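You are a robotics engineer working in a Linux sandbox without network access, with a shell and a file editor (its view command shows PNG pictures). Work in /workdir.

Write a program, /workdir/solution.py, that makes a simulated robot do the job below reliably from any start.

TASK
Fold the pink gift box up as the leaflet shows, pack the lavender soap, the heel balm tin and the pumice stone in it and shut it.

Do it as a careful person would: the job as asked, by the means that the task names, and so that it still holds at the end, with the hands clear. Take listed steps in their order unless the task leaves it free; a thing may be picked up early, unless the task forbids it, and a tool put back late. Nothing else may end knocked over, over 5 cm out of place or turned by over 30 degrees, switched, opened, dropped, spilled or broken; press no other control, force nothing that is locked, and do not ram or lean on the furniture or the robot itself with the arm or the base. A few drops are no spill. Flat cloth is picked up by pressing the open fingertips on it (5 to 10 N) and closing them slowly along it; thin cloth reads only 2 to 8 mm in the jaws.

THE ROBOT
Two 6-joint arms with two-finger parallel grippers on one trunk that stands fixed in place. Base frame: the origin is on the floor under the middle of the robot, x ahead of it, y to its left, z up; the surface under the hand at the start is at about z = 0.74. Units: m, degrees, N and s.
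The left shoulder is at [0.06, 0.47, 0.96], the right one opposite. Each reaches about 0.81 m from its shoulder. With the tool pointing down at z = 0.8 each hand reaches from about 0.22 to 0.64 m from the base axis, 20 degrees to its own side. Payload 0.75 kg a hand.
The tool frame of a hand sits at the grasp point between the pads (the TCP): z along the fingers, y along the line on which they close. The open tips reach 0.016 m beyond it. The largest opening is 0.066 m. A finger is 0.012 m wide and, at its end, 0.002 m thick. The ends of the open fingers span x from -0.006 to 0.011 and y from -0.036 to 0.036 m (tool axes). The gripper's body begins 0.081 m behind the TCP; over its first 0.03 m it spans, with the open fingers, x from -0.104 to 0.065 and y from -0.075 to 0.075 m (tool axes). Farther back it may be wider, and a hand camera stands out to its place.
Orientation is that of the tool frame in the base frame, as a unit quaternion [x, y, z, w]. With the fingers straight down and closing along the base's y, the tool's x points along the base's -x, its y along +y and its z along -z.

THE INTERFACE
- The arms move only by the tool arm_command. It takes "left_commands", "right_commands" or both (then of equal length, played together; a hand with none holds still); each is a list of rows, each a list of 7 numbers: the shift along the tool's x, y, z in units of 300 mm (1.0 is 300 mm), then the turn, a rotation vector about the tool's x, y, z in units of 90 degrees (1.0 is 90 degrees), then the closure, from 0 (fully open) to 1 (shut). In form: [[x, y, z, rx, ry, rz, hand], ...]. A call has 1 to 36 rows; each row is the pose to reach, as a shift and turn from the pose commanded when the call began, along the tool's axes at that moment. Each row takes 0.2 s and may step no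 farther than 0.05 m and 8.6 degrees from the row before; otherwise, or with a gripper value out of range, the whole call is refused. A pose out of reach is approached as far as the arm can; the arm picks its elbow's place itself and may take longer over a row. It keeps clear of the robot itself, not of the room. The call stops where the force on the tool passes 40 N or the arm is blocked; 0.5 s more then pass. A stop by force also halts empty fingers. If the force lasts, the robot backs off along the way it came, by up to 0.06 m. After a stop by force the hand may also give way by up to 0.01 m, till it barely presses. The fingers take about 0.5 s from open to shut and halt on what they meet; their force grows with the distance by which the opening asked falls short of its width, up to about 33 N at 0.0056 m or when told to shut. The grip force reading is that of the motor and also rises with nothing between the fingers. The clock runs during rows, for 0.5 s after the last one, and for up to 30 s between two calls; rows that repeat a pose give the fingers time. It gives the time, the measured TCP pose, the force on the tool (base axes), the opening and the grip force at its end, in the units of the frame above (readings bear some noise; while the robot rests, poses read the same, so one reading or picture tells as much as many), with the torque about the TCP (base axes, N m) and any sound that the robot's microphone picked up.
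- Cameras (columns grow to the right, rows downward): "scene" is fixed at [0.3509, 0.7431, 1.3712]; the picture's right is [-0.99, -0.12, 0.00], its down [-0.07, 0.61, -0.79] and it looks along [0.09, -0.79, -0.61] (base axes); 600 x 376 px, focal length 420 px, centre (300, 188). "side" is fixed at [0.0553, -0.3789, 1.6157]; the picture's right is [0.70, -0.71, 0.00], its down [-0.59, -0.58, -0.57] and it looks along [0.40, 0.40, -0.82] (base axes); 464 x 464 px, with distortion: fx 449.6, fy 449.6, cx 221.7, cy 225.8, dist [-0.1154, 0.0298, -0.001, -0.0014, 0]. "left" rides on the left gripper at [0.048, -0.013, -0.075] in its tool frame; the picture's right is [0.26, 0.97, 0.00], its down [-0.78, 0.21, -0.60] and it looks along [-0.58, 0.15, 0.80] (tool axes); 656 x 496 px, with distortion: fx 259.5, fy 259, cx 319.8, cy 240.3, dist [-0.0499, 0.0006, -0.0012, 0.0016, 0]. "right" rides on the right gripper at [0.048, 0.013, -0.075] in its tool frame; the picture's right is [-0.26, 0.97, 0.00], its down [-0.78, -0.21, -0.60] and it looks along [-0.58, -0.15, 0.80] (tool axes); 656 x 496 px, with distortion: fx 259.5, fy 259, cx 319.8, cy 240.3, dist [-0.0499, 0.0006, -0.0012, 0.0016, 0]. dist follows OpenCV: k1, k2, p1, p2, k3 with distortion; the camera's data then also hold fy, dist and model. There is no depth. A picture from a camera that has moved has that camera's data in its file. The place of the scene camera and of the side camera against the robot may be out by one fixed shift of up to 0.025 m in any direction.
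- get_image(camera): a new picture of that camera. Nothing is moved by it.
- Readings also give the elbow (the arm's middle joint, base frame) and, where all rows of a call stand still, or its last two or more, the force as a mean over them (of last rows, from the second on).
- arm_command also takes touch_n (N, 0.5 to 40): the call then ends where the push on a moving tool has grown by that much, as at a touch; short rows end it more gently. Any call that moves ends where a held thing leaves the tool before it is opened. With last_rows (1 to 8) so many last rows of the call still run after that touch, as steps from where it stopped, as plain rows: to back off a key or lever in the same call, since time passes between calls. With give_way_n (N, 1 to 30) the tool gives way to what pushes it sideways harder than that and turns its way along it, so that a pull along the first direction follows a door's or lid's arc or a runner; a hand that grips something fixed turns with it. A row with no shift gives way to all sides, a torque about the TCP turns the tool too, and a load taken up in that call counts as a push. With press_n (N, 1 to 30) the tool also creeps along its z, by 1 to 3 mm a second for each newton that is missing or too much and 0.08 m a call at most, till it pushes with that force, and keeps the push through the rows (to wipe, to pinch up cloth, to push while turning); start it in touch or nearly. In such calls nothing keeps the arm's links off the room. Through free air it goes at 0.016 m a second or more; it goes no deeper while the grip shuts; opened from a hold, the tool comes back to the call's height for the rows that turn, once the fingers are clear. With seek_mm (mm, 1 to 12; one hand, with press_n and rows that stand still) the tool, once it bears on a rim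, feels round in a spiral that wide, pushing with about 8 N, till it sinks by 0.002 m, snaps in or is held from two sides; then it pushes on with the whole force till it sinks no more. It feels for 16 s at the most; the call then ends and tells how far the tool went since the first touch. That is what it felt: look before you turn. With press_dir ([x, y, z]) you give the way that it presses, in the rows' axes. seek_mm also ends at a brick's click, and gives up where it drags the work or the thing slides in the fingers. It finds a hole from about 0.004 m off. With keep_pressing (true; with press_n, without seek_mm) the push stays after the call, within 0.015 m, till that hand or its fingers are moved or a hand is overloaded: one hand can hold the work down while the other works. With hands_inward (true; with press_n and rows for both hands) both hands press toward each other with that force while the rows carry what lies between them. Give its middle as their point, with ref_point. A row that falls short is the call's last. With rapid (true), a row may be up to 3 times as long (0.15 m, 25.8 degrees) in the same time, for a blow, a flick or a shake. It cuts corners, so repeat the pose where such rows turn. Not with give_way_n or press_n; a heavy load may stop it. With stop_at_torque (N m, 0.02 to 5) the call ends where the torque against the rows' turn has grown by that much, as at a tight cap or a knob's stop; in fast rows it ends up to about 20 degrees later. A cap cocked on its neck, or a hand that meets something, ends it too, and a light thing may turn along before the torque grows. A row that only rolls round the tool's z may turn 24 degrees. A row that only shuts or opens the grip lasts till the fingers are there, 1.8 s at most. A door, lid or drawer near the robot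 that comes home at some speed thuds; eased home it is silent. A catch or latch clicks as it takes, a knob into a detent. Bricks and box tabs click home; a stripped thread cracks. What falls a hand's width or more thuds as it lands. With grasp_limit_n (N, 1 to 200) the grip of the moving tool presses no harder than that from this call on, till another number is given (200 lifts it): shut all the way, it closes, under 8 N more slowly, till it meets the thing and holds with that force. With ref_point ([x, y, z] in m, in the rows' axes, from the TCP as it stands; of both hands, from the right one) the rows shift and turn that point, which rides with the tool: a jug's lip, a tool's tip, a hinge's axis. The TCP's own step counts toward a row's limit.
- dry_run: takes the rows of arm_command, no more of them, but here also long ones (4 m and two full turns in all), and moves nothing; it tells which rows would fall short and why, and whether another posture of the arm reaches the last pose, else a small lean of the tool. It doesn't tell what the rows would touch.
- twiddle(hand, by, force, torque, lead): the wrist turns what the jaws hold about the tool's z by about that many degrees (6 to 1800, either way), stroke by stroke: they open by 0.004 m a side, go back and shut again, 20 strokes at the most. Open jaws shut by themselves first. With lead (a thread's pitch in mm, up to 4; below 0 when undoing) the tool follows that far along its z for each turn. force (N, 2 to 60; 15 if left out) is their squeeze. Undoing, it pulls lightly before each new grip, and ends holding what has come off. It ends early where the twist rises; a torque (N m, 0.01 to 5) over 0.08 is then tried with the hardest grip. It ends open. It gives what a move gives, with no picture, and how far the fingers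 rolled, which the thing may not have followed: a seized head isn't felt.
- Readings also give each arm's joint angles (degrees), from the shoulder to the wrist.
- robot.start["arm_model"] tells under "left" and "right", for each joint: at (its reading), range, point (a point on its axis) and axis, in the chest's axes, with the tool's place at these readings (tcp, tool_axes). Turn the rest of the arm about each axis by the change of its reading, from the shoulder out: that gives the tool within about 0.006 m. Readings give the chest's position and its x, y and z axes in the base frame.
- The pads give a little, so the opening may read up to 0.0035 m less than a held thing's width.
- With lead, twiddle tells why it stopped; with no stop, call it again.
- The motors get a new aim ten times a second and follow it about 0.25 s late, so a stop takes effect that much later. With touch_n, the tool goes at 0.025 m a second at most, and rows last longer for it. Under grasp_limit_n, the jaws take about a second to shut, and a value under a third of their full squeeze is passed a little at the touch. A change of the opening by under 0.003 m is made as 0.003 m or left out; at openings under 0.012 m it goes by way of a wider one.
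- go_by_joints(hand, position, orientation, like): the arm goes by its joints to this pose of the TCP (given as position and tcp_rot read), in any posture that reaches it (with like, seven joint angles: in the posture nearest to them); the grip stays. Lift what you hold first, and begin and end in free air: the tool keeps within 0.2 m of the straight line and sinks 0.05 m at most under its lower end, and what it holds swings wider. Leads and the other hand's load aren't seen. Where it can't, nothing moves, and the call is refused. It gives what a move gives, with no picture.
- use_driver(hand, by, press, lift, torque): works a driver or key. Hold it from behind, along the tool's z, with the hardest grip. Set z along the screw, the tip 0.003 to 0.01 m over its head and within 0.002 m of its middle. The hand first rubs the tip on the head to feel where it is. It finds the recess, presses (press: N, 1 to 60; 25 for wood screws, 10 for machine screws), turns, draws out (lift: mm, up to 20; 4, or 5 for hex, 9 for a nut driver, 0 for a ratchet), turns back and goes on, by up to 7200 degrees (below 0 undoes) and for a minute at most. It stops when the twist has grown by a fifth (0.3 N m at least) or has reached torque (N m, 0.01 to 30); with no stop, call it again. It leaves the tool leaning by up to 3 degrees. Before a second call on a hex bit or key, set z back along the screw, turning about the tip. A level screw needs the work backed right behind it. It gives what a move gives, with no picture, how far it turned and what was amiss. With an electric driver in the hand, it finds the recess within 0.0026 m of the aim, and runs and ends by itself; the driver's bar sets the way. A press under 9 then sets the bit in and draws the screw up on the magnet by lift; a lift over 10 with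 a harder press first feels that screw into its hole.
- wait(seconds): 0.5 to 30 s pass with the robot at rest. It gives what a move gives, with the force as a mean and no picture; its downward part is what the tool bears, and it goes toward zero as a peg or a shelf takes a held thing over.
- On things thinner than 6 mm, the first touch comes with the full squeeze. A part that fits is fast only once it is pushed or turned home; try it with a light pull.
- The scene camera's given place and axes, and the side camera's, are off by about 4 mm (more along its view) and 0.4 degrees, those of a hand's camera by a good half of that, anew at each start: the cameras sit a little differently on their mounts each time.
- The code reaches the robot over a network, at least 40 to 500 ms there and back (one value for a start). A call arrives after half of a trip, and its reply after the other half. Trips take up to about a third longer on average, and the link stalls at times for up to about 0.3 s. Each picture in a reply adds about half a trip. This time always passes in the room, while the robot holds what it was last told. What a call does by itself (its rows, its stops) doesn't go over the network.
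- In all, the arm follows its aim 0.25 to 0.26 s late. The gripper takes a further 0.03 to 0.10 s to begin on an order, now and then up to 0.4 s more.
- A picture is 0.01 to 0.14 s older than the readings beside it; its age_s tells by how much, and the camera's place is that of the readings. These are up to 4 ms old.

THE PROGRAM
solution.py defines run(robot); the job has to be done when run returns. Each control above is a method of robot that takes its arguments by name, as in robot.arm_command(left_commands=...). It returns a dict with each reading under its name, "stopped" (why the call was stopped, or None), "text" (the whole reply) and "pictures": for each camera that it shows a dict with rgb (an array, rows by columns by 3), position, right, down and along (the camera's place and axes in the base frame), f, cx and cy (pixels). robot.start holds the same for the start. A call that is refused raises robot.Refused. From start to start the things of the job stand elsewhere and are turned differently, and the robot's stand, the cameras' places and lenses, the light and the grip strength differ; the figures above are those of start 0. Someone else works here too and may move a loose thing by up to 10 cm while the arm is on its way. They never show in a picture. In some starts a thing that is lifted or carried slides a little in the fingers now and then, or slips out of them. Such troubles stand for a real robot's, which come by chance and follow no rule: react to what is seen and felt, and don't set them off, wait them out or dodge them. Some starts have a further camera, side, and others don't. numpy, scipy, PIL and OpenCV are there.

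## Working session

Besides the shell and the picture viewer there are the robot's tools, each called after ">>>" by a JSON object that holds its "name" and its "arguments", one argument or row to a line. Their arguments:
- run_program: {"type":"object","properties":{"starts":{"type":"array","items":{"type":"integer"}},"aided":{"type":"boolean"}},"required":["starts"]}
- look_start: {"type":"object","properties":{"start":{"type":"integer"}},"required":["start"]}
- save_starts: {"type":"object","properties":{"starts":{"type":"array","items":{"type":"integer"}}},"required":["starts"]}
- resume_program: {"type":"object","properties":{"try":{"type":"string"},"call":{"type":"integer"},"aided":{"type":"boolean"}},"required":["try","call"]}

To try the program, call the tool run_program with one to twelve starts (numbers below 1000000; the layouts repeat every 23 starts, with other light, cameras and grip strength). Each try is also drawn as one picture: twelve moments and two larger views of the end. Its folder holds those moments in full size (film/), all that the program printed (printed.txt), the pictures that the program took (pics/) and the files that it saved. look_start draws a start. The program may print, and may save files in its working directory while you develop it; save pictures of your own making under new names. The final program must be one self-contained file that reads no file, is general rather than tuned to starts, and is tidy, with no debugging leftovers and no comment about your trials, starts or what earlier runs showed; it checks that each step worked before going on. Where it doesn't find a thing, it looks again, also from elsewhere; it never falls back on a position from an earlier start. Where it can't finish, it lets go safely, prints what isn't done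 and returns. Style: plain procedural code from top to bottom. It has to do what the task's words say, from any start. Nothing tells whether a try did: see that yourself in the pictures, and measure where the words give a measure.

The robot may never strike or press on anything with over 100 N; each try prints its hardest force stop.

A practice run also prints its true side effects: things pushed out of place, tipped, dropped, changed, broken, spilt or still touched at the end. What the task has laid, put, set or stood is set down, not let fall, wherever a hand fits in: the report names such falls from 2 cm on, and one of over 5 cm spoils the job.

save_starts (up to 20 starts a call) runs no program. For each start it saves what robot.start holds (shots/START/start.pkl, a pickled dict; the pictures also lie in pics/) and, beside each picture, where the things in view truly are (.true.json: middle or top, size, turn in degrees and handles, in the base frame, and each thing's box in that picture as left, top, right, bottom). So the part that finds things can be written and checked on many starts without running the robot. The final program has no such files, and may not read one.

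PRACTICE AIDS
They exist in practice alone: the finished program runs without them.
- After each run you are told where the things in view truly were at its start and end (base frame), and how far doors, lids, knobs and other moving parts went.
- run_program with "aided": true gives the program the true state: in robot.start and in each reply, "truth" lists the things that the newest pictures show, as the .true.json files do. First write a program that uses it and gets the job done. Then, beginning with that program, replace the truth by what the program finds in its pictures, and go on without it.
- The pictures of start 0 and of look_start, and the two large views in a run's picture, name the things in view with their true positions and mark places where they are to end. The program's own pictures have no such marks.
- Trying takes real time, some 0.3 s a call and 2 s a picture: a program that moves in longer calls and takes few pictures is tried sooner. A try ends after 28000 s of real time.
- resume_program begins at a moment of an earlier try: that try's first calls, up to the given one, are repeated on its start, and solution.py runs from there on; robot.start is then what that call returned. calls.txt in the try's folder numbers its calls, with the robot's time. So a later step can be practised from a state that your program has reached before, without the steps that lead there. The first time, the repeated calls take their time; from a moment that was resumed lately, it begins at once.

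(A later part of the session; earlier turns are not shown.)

>>> {"name": "run_program", "arguments": {
  "starts": [1,2,5,11,13,20],
  "aided": true
}}

```text
start 1: the program ran to its end; ended at 386 s after 233 calls; force stops 3, the hardest at 40 N; side effects: none; picture: runs/039_start1/film.png
truly, at the start (base frame, m): pink gift box middle [0.392, 0.056, 0.741], turned -21.0 degrees; lavender soap middle [0.556, -0.244, 0.752], turned -85.0 degrees; pink gift box inside top [0.393, 0.058, 0.743], turned -21.0 degrees; heel balm tin middle [0.44, -0.279, 0.752], turned -56.0 degrees; pumice stone middle [0.351, -0.256, 0.751], turned -71.0 degrees; pink gift box left side middle [0.284, 0.097, 0.741], turned to 0.0 degrees (shut 90.0, open 0.0); pink gift box front wall middle [0.356, -0.038, 0.741], turned to -0.0 degrees (shut 90.0, open 0.0); pink gift box left front ear middle [0.248, 0.001, 0.741], turned to -0.0 degrees (shut 90.0, open 0.0); pink gift box wall top middle [0.347, -0.064, 0.741], turned to -0.0 degrees (shut 90.0, open 0.0); pink gift box back wall middle [0.428, 0.15, 0.741], turned to -0.0 degrees (shut 90.0, open 0.0); pink gift box left back ear middle [0.32, 0.191, 0.741], turned to 0.0 degrees (shut 90.0, open 0.0); pink gift box inner wall middle [0.337, -0.089, 0.741], turned to 0.0 degrees (shut 90.0, open 0.0); pink gift box right side middle [0.501, 0.015, 0.741], turned to 0.0 degrees (shut 90.0, open 0.0); pink gift box right front ear middle [0.464, -0.081, 0.741], turned to -0.0 degrees (shut 90.0, open 0.0); pink gift box right back ear middle [0.536, 0.108, 0.741], turned to 0.0 degrees (shut 90.0, open 0.0); pink gift box lid middle [0.462, 0.239, 0.741], turned to 0.0 degrees (shut 90.0, open 0.0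)
truly, at the end (base frame, m): pink gift box middle [0.402, 0.01, 0.741], turned -2.0 degrees; lavender soap middle [0.556, -0.244, 0.752], turned -85.0 degrees; pink gift box inside top [0.402, 0.012, 0.743], turned -2.0 degrees; heel balm tin middle [0.44, -0.279, 0.752], turned -56.0 degrees; pumice stone middle [0.351, -0.256, 0.751], turned -71.0 degrees; pink gift box lid flap middle [0.411, 0.297, 0.743], turned to 0.2 degrees (shut 90.0, open 0.0); pink gift box lid middle [0.408, 0.206, 0.743], turned to -0.9 degrees (shut 90.0, open 0.0); pink gift box left lid wing middle [0.304, 0.213, 0.746], turned to 9.4 degrees (shut 90.0, open 0.0); pink gift box inner wall middle [0.397, -0.145, 0.742], turned to 0.0 degrees (shut 90.0, open 0.0); pink gift box wall top middle [0.398, -0.118, 0.742], turned to 0.1 degrees (shut 90.0, open 0.0); pink gift box left front ear middle [0.29, -0.081, 0.767], turned to -44.0 degrees (shut 90.0, open 0.0); pink gift box front wall middle [0.399, -0.091, 0.742], turned to 0.1 degrees (shut 90.0, open 0.0); pink gift box left back ear middle [0.297, 0.106, 0.767], turned to -44.1 degrees (shut 90.0, open 0.0); pink gift box right front ear middle [0.494, -0.095, 0.765], turned to -1.1 degrees (shut 90.0, open 0.0); pink gift box right lid wing middle [0.514, 0.206, 0.743], turned to 1.3 degrees (shut 90.0, open 0.0); pink gift box back wall middle [0.405, 0.111, 0.742], turned to 1.1 degrees (shut 90.0, open 0.0)
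truly, parts that move: pink gift box left side turns from 90 (shut) to 0 (open) degrees: 0 at the start, 0 to 161.6 on the way, 95.9 at the end; pink gift box front wall turns from 90 (shut) to 0 (open) degrees: -0 at the start, -0 to 1 on the way, 0.1 at the end; pink gift box left front ear turns from 90 (shut) to 0 (open) degrees: -0 at the start, -78.9 to 0.1 on the way, -44 at the end; pink gift box wall top turns from 90 (shut) to 0 (open) degrees: -0 at the start, -0 to 0.1 on the way, 0.1 at the end; pink gift box back wall turns from 90 (shut) to 0 (open) degrees: -0 at the start, -0 to 9.4 on the way, 1.1 at the end; pink gift box left back ear turns from 90 (shut) to 0 (open) degrees: 0 at the start, -78.9 to 1.3 on the way, -44.1 at the end; pink gift box inner wall turns from 90 (shut) to 0 (open) degrees: 0 at the start, 0 to 0 on the way, 0 at the end; pink gift box right side turns from 90 (shut) to 0 (open) degrees: 0 at the start, 0 to 141.6 on the way, 83.5 at the end
folding the near side: stopped in row 1 (right hand): the force on the tool passed its limit at 40 N (the readings are from after the stop); the commanded pose is now the measured one
folding the near side: stopped in row 1 (right hand): the force on the tool passed its limit at 40 N (the readings are from after the stop); the commanded pose is now the measured one
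folding the near side: stopped in row 1 (right hand): the force on the tool passed its limit at 40 N (the readings are from after the stop); the commanded pose is now the measured one
Stopped at: folding the near side. Not done: folding the sides, folding the ears, folding the front wall, folding the lid, packing the gifts, shutting the box

start 2: the program ran to its end; ended at 317 s after 186 calls; force stops 3, the hardest at 40 N; side effects: none; picture: runs/039_start2/film.png
truly, at the start (base frame, m): pink gift box middle [0.39, -0.015, 0.741], turned 21.0 degrees; lavender soap middle [0.524, -0.271, 0.752], turned -115.0 degrees; pink gift box inside top [0.389, -0.014, 0.743], turned 21.0 degrees; heel balm tin middle [0.438, -0.27, 0.752], turned -107.0 degrees; pumice stone middle [0.342, -0.262, 0.751], turned -119.0 degrees; pink gift box left back ear middle [0.246, 0.038, 0.741], turned to 0.0 degrees (shut 90.0, open 0.0); pink gift box left side middle [0.281, -0.056, 0.741], turned to 0.0 degrees (shut 90.0, open 0.0); pink gift box back wall middle [0.354, 0.079, 0.741], turned to -0.0 degrees (shut 90.0, open 0.0); pink gift box left lid wing middle [0.221, 0.134, 0.741], turned to 0.0 degrees (shut 90.0, open 0.0); pink gift box lid middle [0.32, 0.168, 0.741], turned to -0.0 degrees (shut 90.0, open 0.0); pink gift box left front ear middle [0.318, -0.152, 0.741], turned to -0.0 degrees (shut 90.0, open 0.0); pink gift box front wall middle [0.425, -0.11, 0.741], turned to -0.0 degrees (shut 90.0, open 0.0); pink gift box right back ear middle [0.462, 0.119, 0.741], turned to 0.0 degrees (shut 90.0, open 0.0); pink gift box wall top middle [0.435, -0.135, 0.741], turned to -0.0 degrees (shut 90.0, open 0.0); pink gift box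 right side middle [0.498, 0.025, 0.741], turned to 0.0 degrees (shut 90.0, open 0.0); pink gift box inner wall middle [0.444, -0.16, 0.741], turned to -0.0 degrees (shut 90.0, open 0.0)
truly, at the end (base frame, m): pink gift box middle [0.416, 0.011, 0.742], turned -1.0 degrees; lavender soap middle [0.524, -0.271, 0.752], turned -115.0 degrees; pink gift box inside top [0.416, 0.013, 0.743], turned -1.0 degrees; heel balm tin middle [0.438, -0.27, 0.752], turned -107.0 degrees; pumice stone middle [0.342, -0.262, 0.751], turned -119.0 degrees; pink gift box lid flap middle [0.423, 0.298, 0.742], turned to 0.0 degrees (shut 90.0, open 0.0); pink gift box lid middle [0.421, 0.207, 0.742], turned to 0.0 degrees (shut 90.0, open 0.0); pink gift box inner wall middle [0.412, -0.144, 0.742], turned to -0.0 degrees (shut 90.0, open 0.0); pink gift box left lid wing middle [0.316, 0.213, 0.745], turned to 10.1 degrees (shut 90.0, open 0.0); pink gift box wall top middle [0.413, -0.117, 0.742], turned to 0.1 degrees (shut 90.0, open 0.0); pink gift box left front ear middle [0.304, -0.08, 0.767], turned to -43.9 degrees (shut 90.0, open 0.0); pink gift box front wall middle [0.413, -0.09, 0.742], turned to 0.4 degrees (shut 90.0, open 0.0); pink gift box left back ear middle [0.31, 0.107, 0.767], turned to -44.0 degrees (shut 90.0, open 0.0); pink gift box right front ear middle [0.508, -0.094, 0.765], turned to -1.2 degrees (shut 90.0, open 0.0); pink gift box right lid wing middle [0.526, 0.208, 0.742], turned to 1.3 degrees (shut 90.0, open 0.0); pink gift box back wall middle [0.418, 0.112, 0.742], turned to -0.0 degrees (shut 90.0, open 0.0)
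truly, parts that move: pink gift box left back ear turns from 90 (shut) to 0 (open) degrees: 0 at the start, -78.9 to 1.3 on the way, -44 at the end; pink gift box left side turns from 90 (shut) to 0 (open) degrees: 0 at the start, 0 to 161.7 on the way, 95.8 at the end; pink gift box back wall turns from 90 (shut) to 0 (open) degrees: -0 at the start, -0 to 1.8 on the way, -0 at the end; pink gift box left lid wing turns from 90 (shut) to 0 (open) degrees: 0 at the start, 0 to 11.6 on the way, 10.1 at the end; pink gift box lid turns from 90 (shut) to 0 (open) degrees: -0 at the start, -0.1 to 1.3 on the way, 0 at the end; pink gift box left front ear turns from 90 (shut) to 0 (open) degrees: -0 at the start, -78.9 to -0 on the way, -43.9 at the end; pink gift box front wall turns from 90 (shut) to 0 (open) degrees: -0 at the start, -0 to 0.9 on the way, 0.4 at the end; pink gift box right back ear turns from 90 (shut) to 0 (open) degrees: 0 at the start, -12.4 to 0.8 on the way, -1.3 at the end
folding the near side: stopped in row 1 (right hand): the force on the tool passed its limit at 40 N (the readings are from after the stop); the commanded pose is now the measured one
folding the near side: stopped in row 1 (right hand): the force on the tool passed its limit at 40 N (the readings are from after the stop); the commanded pose is now the measured one
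folding the near side: stopped in row 1 (right hand): the force on the tool passed its limit at 40 N (the readings are from after the stop); the commanded pose is now the measured one
Stopped at: folding the near side. Not done: folding the sides, folding the ears, folding the front wall, folding the lid, packing the gifts, shutting the box

start 5: the program ran to its end; ended at 400 s after 205 calls; force stops 0; side effects: none; picture: runs/039_start5/film.png
truly, at the start (base frame, m): pink gift box middle [0.349, 0.043, 0.741], turned -1.0 degrees; lavender soap middle [0.567, -0.251, 0.752], turned -123.0 degrees; pink gift box inside top [0.349, 0.045, 0.743], turned -1.0 degrees; heel balm tin middle [0.433, -0.281, 0.752], turned -121.0 degrees; pumice stone middle [0.312, -0.223, 0.751], turned -64.0 degrees; pink gift box front wall middle [0.347, -0.057, 0.741], turned to -0.0 degrees (shut 90.0, open 0.0); pink gift box wall top middle [0.346, -0.085, 0.741], turned to -0.0 degrees (shut 90.0, open 0.0); pink gift box right side middle [0.465, 0.041, 0.741], turned to 0.0 degrees (shut 90.0, open 0.0); pink gift box back wall middle [0.351, 0.144, 0.741], turned to -0.0 degrees (shut 90.0, open 0.0); pink gift box left side middle [0.233, 0.046, 0.741], turned to -0.0 degrees (shut 90.0, open 0.0); pink gift box inner wall middle [0.346, -0.112, 0.741], turned to 0.0 degrees (shut 90.0, open 0.0); pink gift box right front ear middle [0.462, -0.061, 0.741], turned to -0.0 degrees (shut 90.0, open 0.0); pink gift box left front ear middle [0.231, -0.057, 0.741], turned to -0.0 degrees (shut 90.0, open 0.0); pink gift box right back ear middle [0.466, 0.141, 0.741], turned to 0.0 degrees (shut 90.0, open 0.0); pink gift box left back ear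 middle [0.236, 0.146, 0.741], turned to 0.0 degrees (shut 90.0, open 0.0); pink gift box lid middle [0.353, 0.24, 0.741], turned to 0.0 degrees (shut 90.0, open 0.0)
truly, at the end (base frame, m): pink gift box middle [0.414, 0.012, 0.741], turned -1.0 degrees; lavender soap middle [0.567, -0.251, 0.752], turned -123.0 degrees; pink gift box inside top [0.414, 0.014, 0.743], turned -1.0 degrees; heel balm tin middle [0.433, -0.281, 0.752], turned -121.0 degrees; pumice stone middle [0.312, -0.223, 0.751], turned -64.0 degrees; pink gift box lid flap middle [0.417, 0.299, 0.743], turned to 0.1 degrees (shut 90.0, open 0.0); pink gift box lid middle [0.416, 0.208, 0.742], turned to -0.9 degrees (shut 90.0, open 0.0); pink gift box inner wall middle [0.412, -0.143, 0.742], turned to -0.0 degrees (shut 90.0, open 0.0); pink gift box left lid wing middle [0.31, 0.212, 0.743], turned to 1.4 degrees (shut 90.0, open 0.0); pink gift box wall top middle [0.412, -0.116, 0.742], turned to 0.1 degrees (shut 90.0, open 0.0); pink gift box left front ear middle [0.303, -0.081, 0.768], turned to -44.7 degrees (shut 90.0, open 0.0); pink gift box right lid wing middle [0.521, 0.21, 0.743], turned to 1.3 degrees (shut 90.0, open 0.0); pink gift box left back ear middle [0.307, 0.105, 0.767], turned to -44.7 degrees (shut 90.0, open 0.0); pink gift box front wall middle [0.412, -0.089, 0.742], turned to 0.1 degrees (shut 90.0, open 0.0); pink gift box right front ear middle [0.511, -0.091, 0.765], turned to -11.0 degrees (shut 90.0, open 0.0); pink gift box back wall middle [0.415, 0.113, 0.742], turned to 1.0 degrees (shut 90.0, open 0.0)
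truly, parts that move: pink gift box front wall turns from 90 (shut) to 0 (open) degrees: -0 at the start, -0.1 to 0.7 on the way, 0.1 at the end; pink gift box wall top turns from 90 (shut) to 0 (open) degrees: -0 at the start, -0 to 0.2 on the way, 0.1 at the end; pink gift box right side turns from 90 (shut) to 0 (open) degrees: 0 at the start, 0 to 145.7 on the way, 85.7 at the end; pink gift box back wall turns from 90 (shut) to 0 (open) degrees: -0 at the start, -0 to 9.4 on the way, 1 at the end; pink gift box left side turns from 90 (shut) to 0 (open) degrees: -0 at the start, -0 to 161.7 on the way, 96.4 at the end; pink gift box inner wall turns from 90 (shut) to 0 (open) degrees: 0 at the start, 0 to 0 on the way, -0 at the end; pink gift box right front ear turns from 90 (shut) to 0 (open) degrees: -0 at the start, -26.4 to -0 on the way, -11 at the end; pink gift box left front ear turns from 90 (shut) to 0 (open) degrees: -0 at the start, -78.9 to 0.2 on the way, -44.7 at the end
Stopped at: folding the near side. Not done: folding the sides, folding the ears, folding the front wall, folding the lid, packing the gifts, shutting the box

start 11: the program ran to its end; ended at 926 s after 530 calls; force stops 0; side effects: none; picture: runs/039_start11/film.png
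truly, at the start (base frame, m): pink gift box middle [0.374, -0.004, 0.741], turned 9.0 degrees; lavender soap middle [0.553, -0.231, 0.752], turned -61.0 degrees; pink gift box inside top [0.373, -0.002, 0.743], turned 9.0 degrees; heel balm tin middle [0.437, -0.299, 0.752], turned -70.0 degrees; pumice stone middle [0.34, -0.331, 0.751], turned -85.0 degrees; pink gift box back wall middle [0.358, 0.095, 0.741], turned to -0.0 degrees (shut 90.0, open 0.0); pink gift box left side middle [0.259, -0.023, 0.741], turned to 0.0 degrees (shut 90.0, open 0.0); pink gift box left back ear middle [0.244, 0.076, 0.741], turned to 0.0 degrees (shut 90.0, open 0.0); pink gift box front wall middle [0.39, -0.104, 0.741], turned to -0.0 degrees (shut 90.0, open 0.0); pink gift box right side middle [0.488, 0.014, 0.741], turned to 0.0 degrees (shut 90.0, open 0.0); pink gift box right back ear middle [0.472, 0.113, 0.741], turned to 0.0 degrees (shut 90.0, open 0.0); pink gift box lid middle [0.342, 0.19, 0.741], turned to 0.0 degrees (shut 90.0, open 0.0); pink gift box wall top middle [0.394, -0.131, 0.741], turned to -0.0 degrees (shut 90.0, open 0.0); pink gift box left front ear middle [0.276, -0.124, 0.741], turned to -0.0 degrees (shut 90.0, open 0.0); pink gift box left lid wing middle [0.238, 0.176, 0.741], turned to 0.0 degrees (shut 90.0, open 0.0); pink gift box inner wall middle [0.398, -0.157, 0.741], turned to 0.0 degrees (shut 90.0, open 0.0)
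truly, at the end (base frame, m): pink gift box middle [0.377, -0.038, 0.741], turned 1.0 degrees; lavender soap middle [0.553, -0.231, 0.752], turned -61.0 degrees; pink gift box inside top [0.377, -0.036, 0.743], turned 1.0 degrees; heel balm tin middle [0.33, -0.059, 0.755], turned -71.0 degrees; pumice stone middle [0.34, -0.331, 0.751], turned -85.0 degrees; pink gift box lid flap middle [0.371, 0.224, 0.816], turned to 66.5 degrees (shut 90.0, open 0.0); pink gift box wall top middle [0.379, -0.112, 0.79], turned to 80.8 degrees (shut 90.0, open 0.0); pink gift box right lid wing middle [0.458, 0.153, 0.794], turned to 95.1 degrees (shut 90.0, open 0.0); pink gift box lid middle [0.373, 0.153, 0.776], turned to -0.8 degrees (shut 90.0, open 0.0); pink gift box left lid wing middle [0.289, 0.149, 0.794], turned to 101.2 degrees (shut 90.0, open 0.0); pink gift box front wall middle [0.379, -0.115, 0.766], turned to 89.5 degrees (shut 90.0, open 0.0); pink gift box inner wall middle [0.379, -0.108, 0.767], turned to 98.2 degrees (shut 90.0, open 0.0); pink gift box left front ear middle [0.317, -0.113, 0.766], turned to 89.6 degrees (shut 90.0, open 0.0); pink gift box right front ear middle [0.441, -0.11, 0.766], turned to 89.6 degrees (shut 90.0, open 0.0); pink gift box left side middle [0.286, -0.04, 0.766], turned to 89.8 degrees (shut 90.0, open 0.0); pink gift box right side middle [0.469, -0.036, 0.766], turned to 89.4 degrees (shut 90.0, open 0.0)
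truly, parts that move: pink gift box back wall turns from 90 (shut) to 0 (open) degrees: -0 at the start, -0.1 to 21.9 on the way, 17.2 at the end; pink gift box left side turns from 90 (shut) to 0 (open) degrees: 0 at the start, 0 to 151.5 on the way, 89.8 at the end; pink gift box left back ear turns from 90 (shut) to 0 (open) degrees: 0 at the start, -47.6 to 148.2 on the way, 85.2 at the end; pink gift box front wall turns from 90 (shut) to 0 (open) degrees: -0 at the start, -2.6 to 90.6 on the way, 89.5 at the end; pink gift box right side turns from 90 (shut) to 0 (open) degrees: 0 at the start, 0 to 143.3 on the way, 89.4 at the end; pink gift box right back ear turns from 90 (shut) to 0 (open) degrees: 0 at the start, -19.7 to 146.4 on the way, 84.2 at the end; pink gift box lid turns from 90 (shut) to 0 (open) degrees: 0 at the start, -1.9 to 1.5 on the way, -0.8 at the end; pink gift box wall top turns from 90 (shut) to 0 (open) degrees: -0 at the start, -0.2 to 96.9 on the way, 80.8 at the end
packing the heel balm tin: the heel balm tin is not in sight
packing the heel balm tin: the heel balm tin is not in sight
packing the heel balm tin: the heel balm tin is not in sight
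Stopped at: packing the heel balm tin. Not done: packing the gifts, shutting the box

start 13: the program ran to its end; ended at 680 s after 382 calls; force stops 0; side effects: none; picture: runs/039_start13/film.png
truly, at the start (base frame, m): pink gift box middle [0.475, -0.033, 0.741], turned 7.0 degrees; lavender soap middle [0.549, -0.254, 0.752], turned -112.0 degrees; pink gift box inside top [0.475, -0.032, 0.743], turned 7.0 degrees; heel balm tin middle [0.441, -0.303, 0.752], turned -92.0 degrees; pumice stone middle [0.304, -0.288, 0.751], turned -97.0 degrees; pink gift box left back ear middle [0.349, 0.053, 0.741], turned to 0.0 degrees (shut 90.0, open 0.0); pink gift box left side middle [0.36, -0.047, 0.741], turned to 0.0 degrees (shut 90.0, open 0.0); pink gift box left lid wing middle [0.347, 0.152, 0.741], turned to 0.0 degrees (shut 90.0, open 0.0); pink gift box left front ear middle [0.372, -0.148, 0.741], turned to -0.0 degrees (shut 90.0, open 0.0); pink gift box back wall middle [0.464, 0.067, 0.741], turned to -0.0 degrees (shut 90.0, open 0.0); pink gift box lid middle [0.452, 0.162, 0.741], turned to 0.0 degrees (shut 90.0, open 0.0); pink gift box inner wall middle [0.493, -0.187, 0.741], turned to 0.0 degrees (shut 90.0, open 0.0); pink gift box front wall middle [0.487, -0.133, 0.741], turned to -0.0 degrees (shut 90.0, open 0.0); pink gift box wall top middle [0.49, -0.161, 0.741], turned to -0.0 degrees (shut 90.0, open 0.0); pink gift box lid flap middle [0.442, 0.252, 0.741], turned to 0.0 degrees (shut 90.0, open 0.0); pink gift box right back ear middle [0.578, 0.08, 0.741], turned to 0.0 degrees (shut 90.0, open 0.0)
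truly, at the end (base frame, m): pink gift box middle [0.392, 0.021, 0.741], turned -1.0 degrees; lavender soap middle [0.549, -0.254, 0.752], turned -112.0 degrees; pink gift box inside top [0.392, 0.023, 0.743], turned -1.0 degrees; heel balm tin middle [0.441, -0.303, 0.752], turned -92.0 degrees; pumice stone middle [0.304, -0.288, 0.751], turned -97.0 degrees; pink gift box inner wall middle [0.39, -0.101, 0.784], turned to 36.4 degrees (shut 90.0, open 0.0); pink gift box lid middle [0.394, 0.218, 0.744], turned to -1.0 degrees (shut 90.0, open 0.0); pink gift box lid flap middle [0.395, 0.309, 0.745], turned to 0.1 degrees (shut 90.0, open 0.0); pink gift box wall top middle [0.39, -0.103, 0.758], turned to 45.2 degrees (shut 90.0, open 0.0); pink gift box left lid wing middle [0.289, 0.222, 0.747], turned to 10.6 degrees (shut 90.0, open 0.0); pink gift box right lid wing middle [0.5, 0.219, 0.744], turned to 1.2 degrees (shut 90.0, open 0.0); pink gift box front wall middle [0.39, -0.078, 0.748], turned to 16.4 degrees (shut 90.0, open 0.0); pink gift box left back ear middle [0.327, 0.098, 0.766], turned to 85.2 degrees (shut 90.0, open 0.0); pink gift box back wall middle [0.393, 0.122, 0.742], turned to 1.6 degrees (shut 90.0, open 0.0); pink gift box left front ear middle [0.327, -0.053, 0.767], turned to 85.2 degrees (shut 90.0, open 0.0); pink gift box right back ear middle [0.46, 0.096, 0.768], turned to 84.9 degrees (shut 90.0, open 0.0)
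truly, parts that move: pink gift box left back ear turns from 90 (shut) to 0 (open) degrees: 0 at the start, -35.3 to 147.5 on the way, 85.2 at the end; pink gift box left side turns from 90 (shut) to 0 (open) degrees: 0 at the start, 0 to 148.4 on the way, 87.9 at the end; pink gift box left lid wing turns from 90 (shut) to 0 (open) degrees: 0 at the start, 0 to 11.3 on the way, 10.6 at the end; pink gift box left front ear turns from 90 (shut) to 0 (open) degrees: -0 at the start, -35.4 to 147.5 on the way, 85.2 at the end; pink gift box back wall turns from 90 (shut) to 0 (open) degrees: -0 at the start, -0 to 9.4 on the way, 1.6 at the end; pink gift box lid turns from 90 (shut) to 0 (open) degrees: 0 at the start, -1.1 to 0.8 on the way, -1 at the end; pink gift box inner wall turns from 90 (shut) to 0 (open) degrees: 0 at the start, 0 to 68.2 on the way, 36.4 at the end; pink gift box front wall turns from 90 (shut) to 0 (open) degrees: -0 at the start, -1.1 to 90.7 on the way, 16.4 at the end
Stopped at: locking the inner wall. Not done: folding the front wall, folding the lid, packing the gifts, shutting the box

start 20: the program ran to its end; ended at 486 s after 259 calls; force stops 0; side effects: none; picture: runs/039_start20/film.png
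truly, at the start (base frame, m): pink gift box middle [0.411, 0.039, 0.741], turned 36.0 degrees; lavender soap middle [0.55, -0.282, 0.752], turned -72.0 degrees; pink gift box inside top [0.41, 0.04, 0.743], turned 36.0 degrees; heel balm tin middle [0.464, -0.224, 0.752], turned -123.0 degrees; pumice stone middle [0.335, -0.326, 0.751], turned -126.0 degrees; pink gift box left side middle [0.318, -0.03, 0.741], turned to 0.0 degrees (shut 90.0, open 0.0); pink gift box back wall middle [0.352, 0.12, 0.741], turned to -0.0 degrees (shut 90.0, open 0.0); pink gift box left back ear middle [0.259, 0.051, 0.741], turned to 0.0 degrees (shut 90.0, open 0.0); pink gift box front wall middle [0.471, -0.042, 0.741], turned to -0.0 degrees (shut 90.0, open 0.0); pink gift box left front ear middle [0.379, -0.112, 0.741], turned to -0.0 degrees (shut 90.0, open 0.0); pink gift box wall top middle [0.487, -0.064, 0.741], turned to -0.0 degrees (shut 90.0, open 0.0); pink gift box right side middle [0.505, 0.107, 0.741], turned to 0.0 degrees (shut 90.0, open 0.0); pink gift box lid middle [0.295, 0.197, 0.741], turned to -0.0 degrees (shut 90.0, open 0.0); pink gift box left lid wing middle [0.209, 0.137, 0.741], turned to 0.0 degrees (shut 90.0, open 0.0); pink gift box right back ear middle [0.445, 0.188, 0.741], turned to 0.0 degrees (shut 90.0, open 0.0); pink gift box inner wall middle [0.503, -0.086, 0.741], turned to -0.0 degrees (shut 90.0, open 0.0)
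truly, at the end (base frame, m): pink gift box middle [0.412, 0.012, 0.741], turned -1.0 degrees; lavender soap middle [0.55, -0.282, 0.752], turned -72.0 degrees; pink gift box inside top [0.412, 0.013, 0.743], turned -1.0 degrees; heel balm tin middle [0.464, -0.224, 0.752], turned -123.0 degrees; pumice stone middle [0.335, -0.326, 0.751], turned -126.0 degrees; pink gift box lid flap middle [0.415, 0.299, 0.742], turned to 0.1 degrees (shut 90.0, open 0.0); pink gift box lid middle [0.414, 0.208, 0.742], turned to -0.7 degrees (shut 90.0, open 0.0); pink gift box left lid wing middle [0.309, 0.212, 0.742], turned to 1.4 degrees (shut 90.0, open 0.0); pink gift box inner wall middle [0.41, -0.143, 0.742], turned to -0.0 degrees (shut 90.0, open 0.0); pink gift box wall top middle [0.411, -0.116, 0.742], turned to 0.1 degrees (shut 90.0, open 0.0); pink gift box left front ear middle [0.301, -0.083, 0.766], turned to -40.5 degrees (shut 90.0, open 0.0); pink gift box left back ear middle [0.304, 0.106, 0.766], turned to -40.6 degrees (shut 90.0, open 0.0); pink gift box right lid wing middle [0.519, 0.21, 0.742], turned to 1.3 degrees (shut 90.0, open 0.0); pink gift box front wall middle [0.411, -0.089, 0.742], turned to 0.1 degrees (shut 90.0, open 0.0); pink gift box back wall middle [0.413, 0.112, 0.742], turned to 0.6 degrees (shut 90.0, open 0.0); pink gift box right front ear middle [0.509, -0.091, 0.765], turned to -9.1 degrees (shut 90.0, open 0.0)
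truly, parts that move: pink gift box left side turns from 90 (shut) to 0 (open) degrees: 0 at the start, 0 to 161.4 on the way, 90.4 at the end; pink gift box back wall turns from 90 (shut) to 0 (open) degrees: -0 at the start, -0 to 8.8 on the way, 0.6 at the end; pink gift box left back ear turns from 90 (shut) to 0 (open) degrees: 0 at the start, -78.9 to 1.4 on the way, -40.6 at the end; pink gift box front wall turns from 90 (shut) to 0 (open) degrees: -0 at the start, -0.1 to 0.8 on the way, 0.1 at the end; pink gift box left front ear turns from 90 (shut) to 0 (open) degrees: -0 at the start, -78.9 to 0.7 on the way, -40.5 at the end; pink gift box wall top turns from 90 (shut) to 0 (open) degrees: -0 at the start, -0 to 0.1 on the way, 0.1 at the end; pink gift box right side turns from 90 (shut) to 0 (open) degrees: 0 at the start, 0 to 144.4 on the way, 85.1 at the end; pink gift box lid turns from 90 (shut) to 0 (open) degrees: -0 at the start, -0.7 to 1.5 on the way, -0.7 at the end
Stopped at: folding the near side. Not done: folding the sides, folding the ears, folding the front wall, folding the lid, packing the gifts, shutting the box
```

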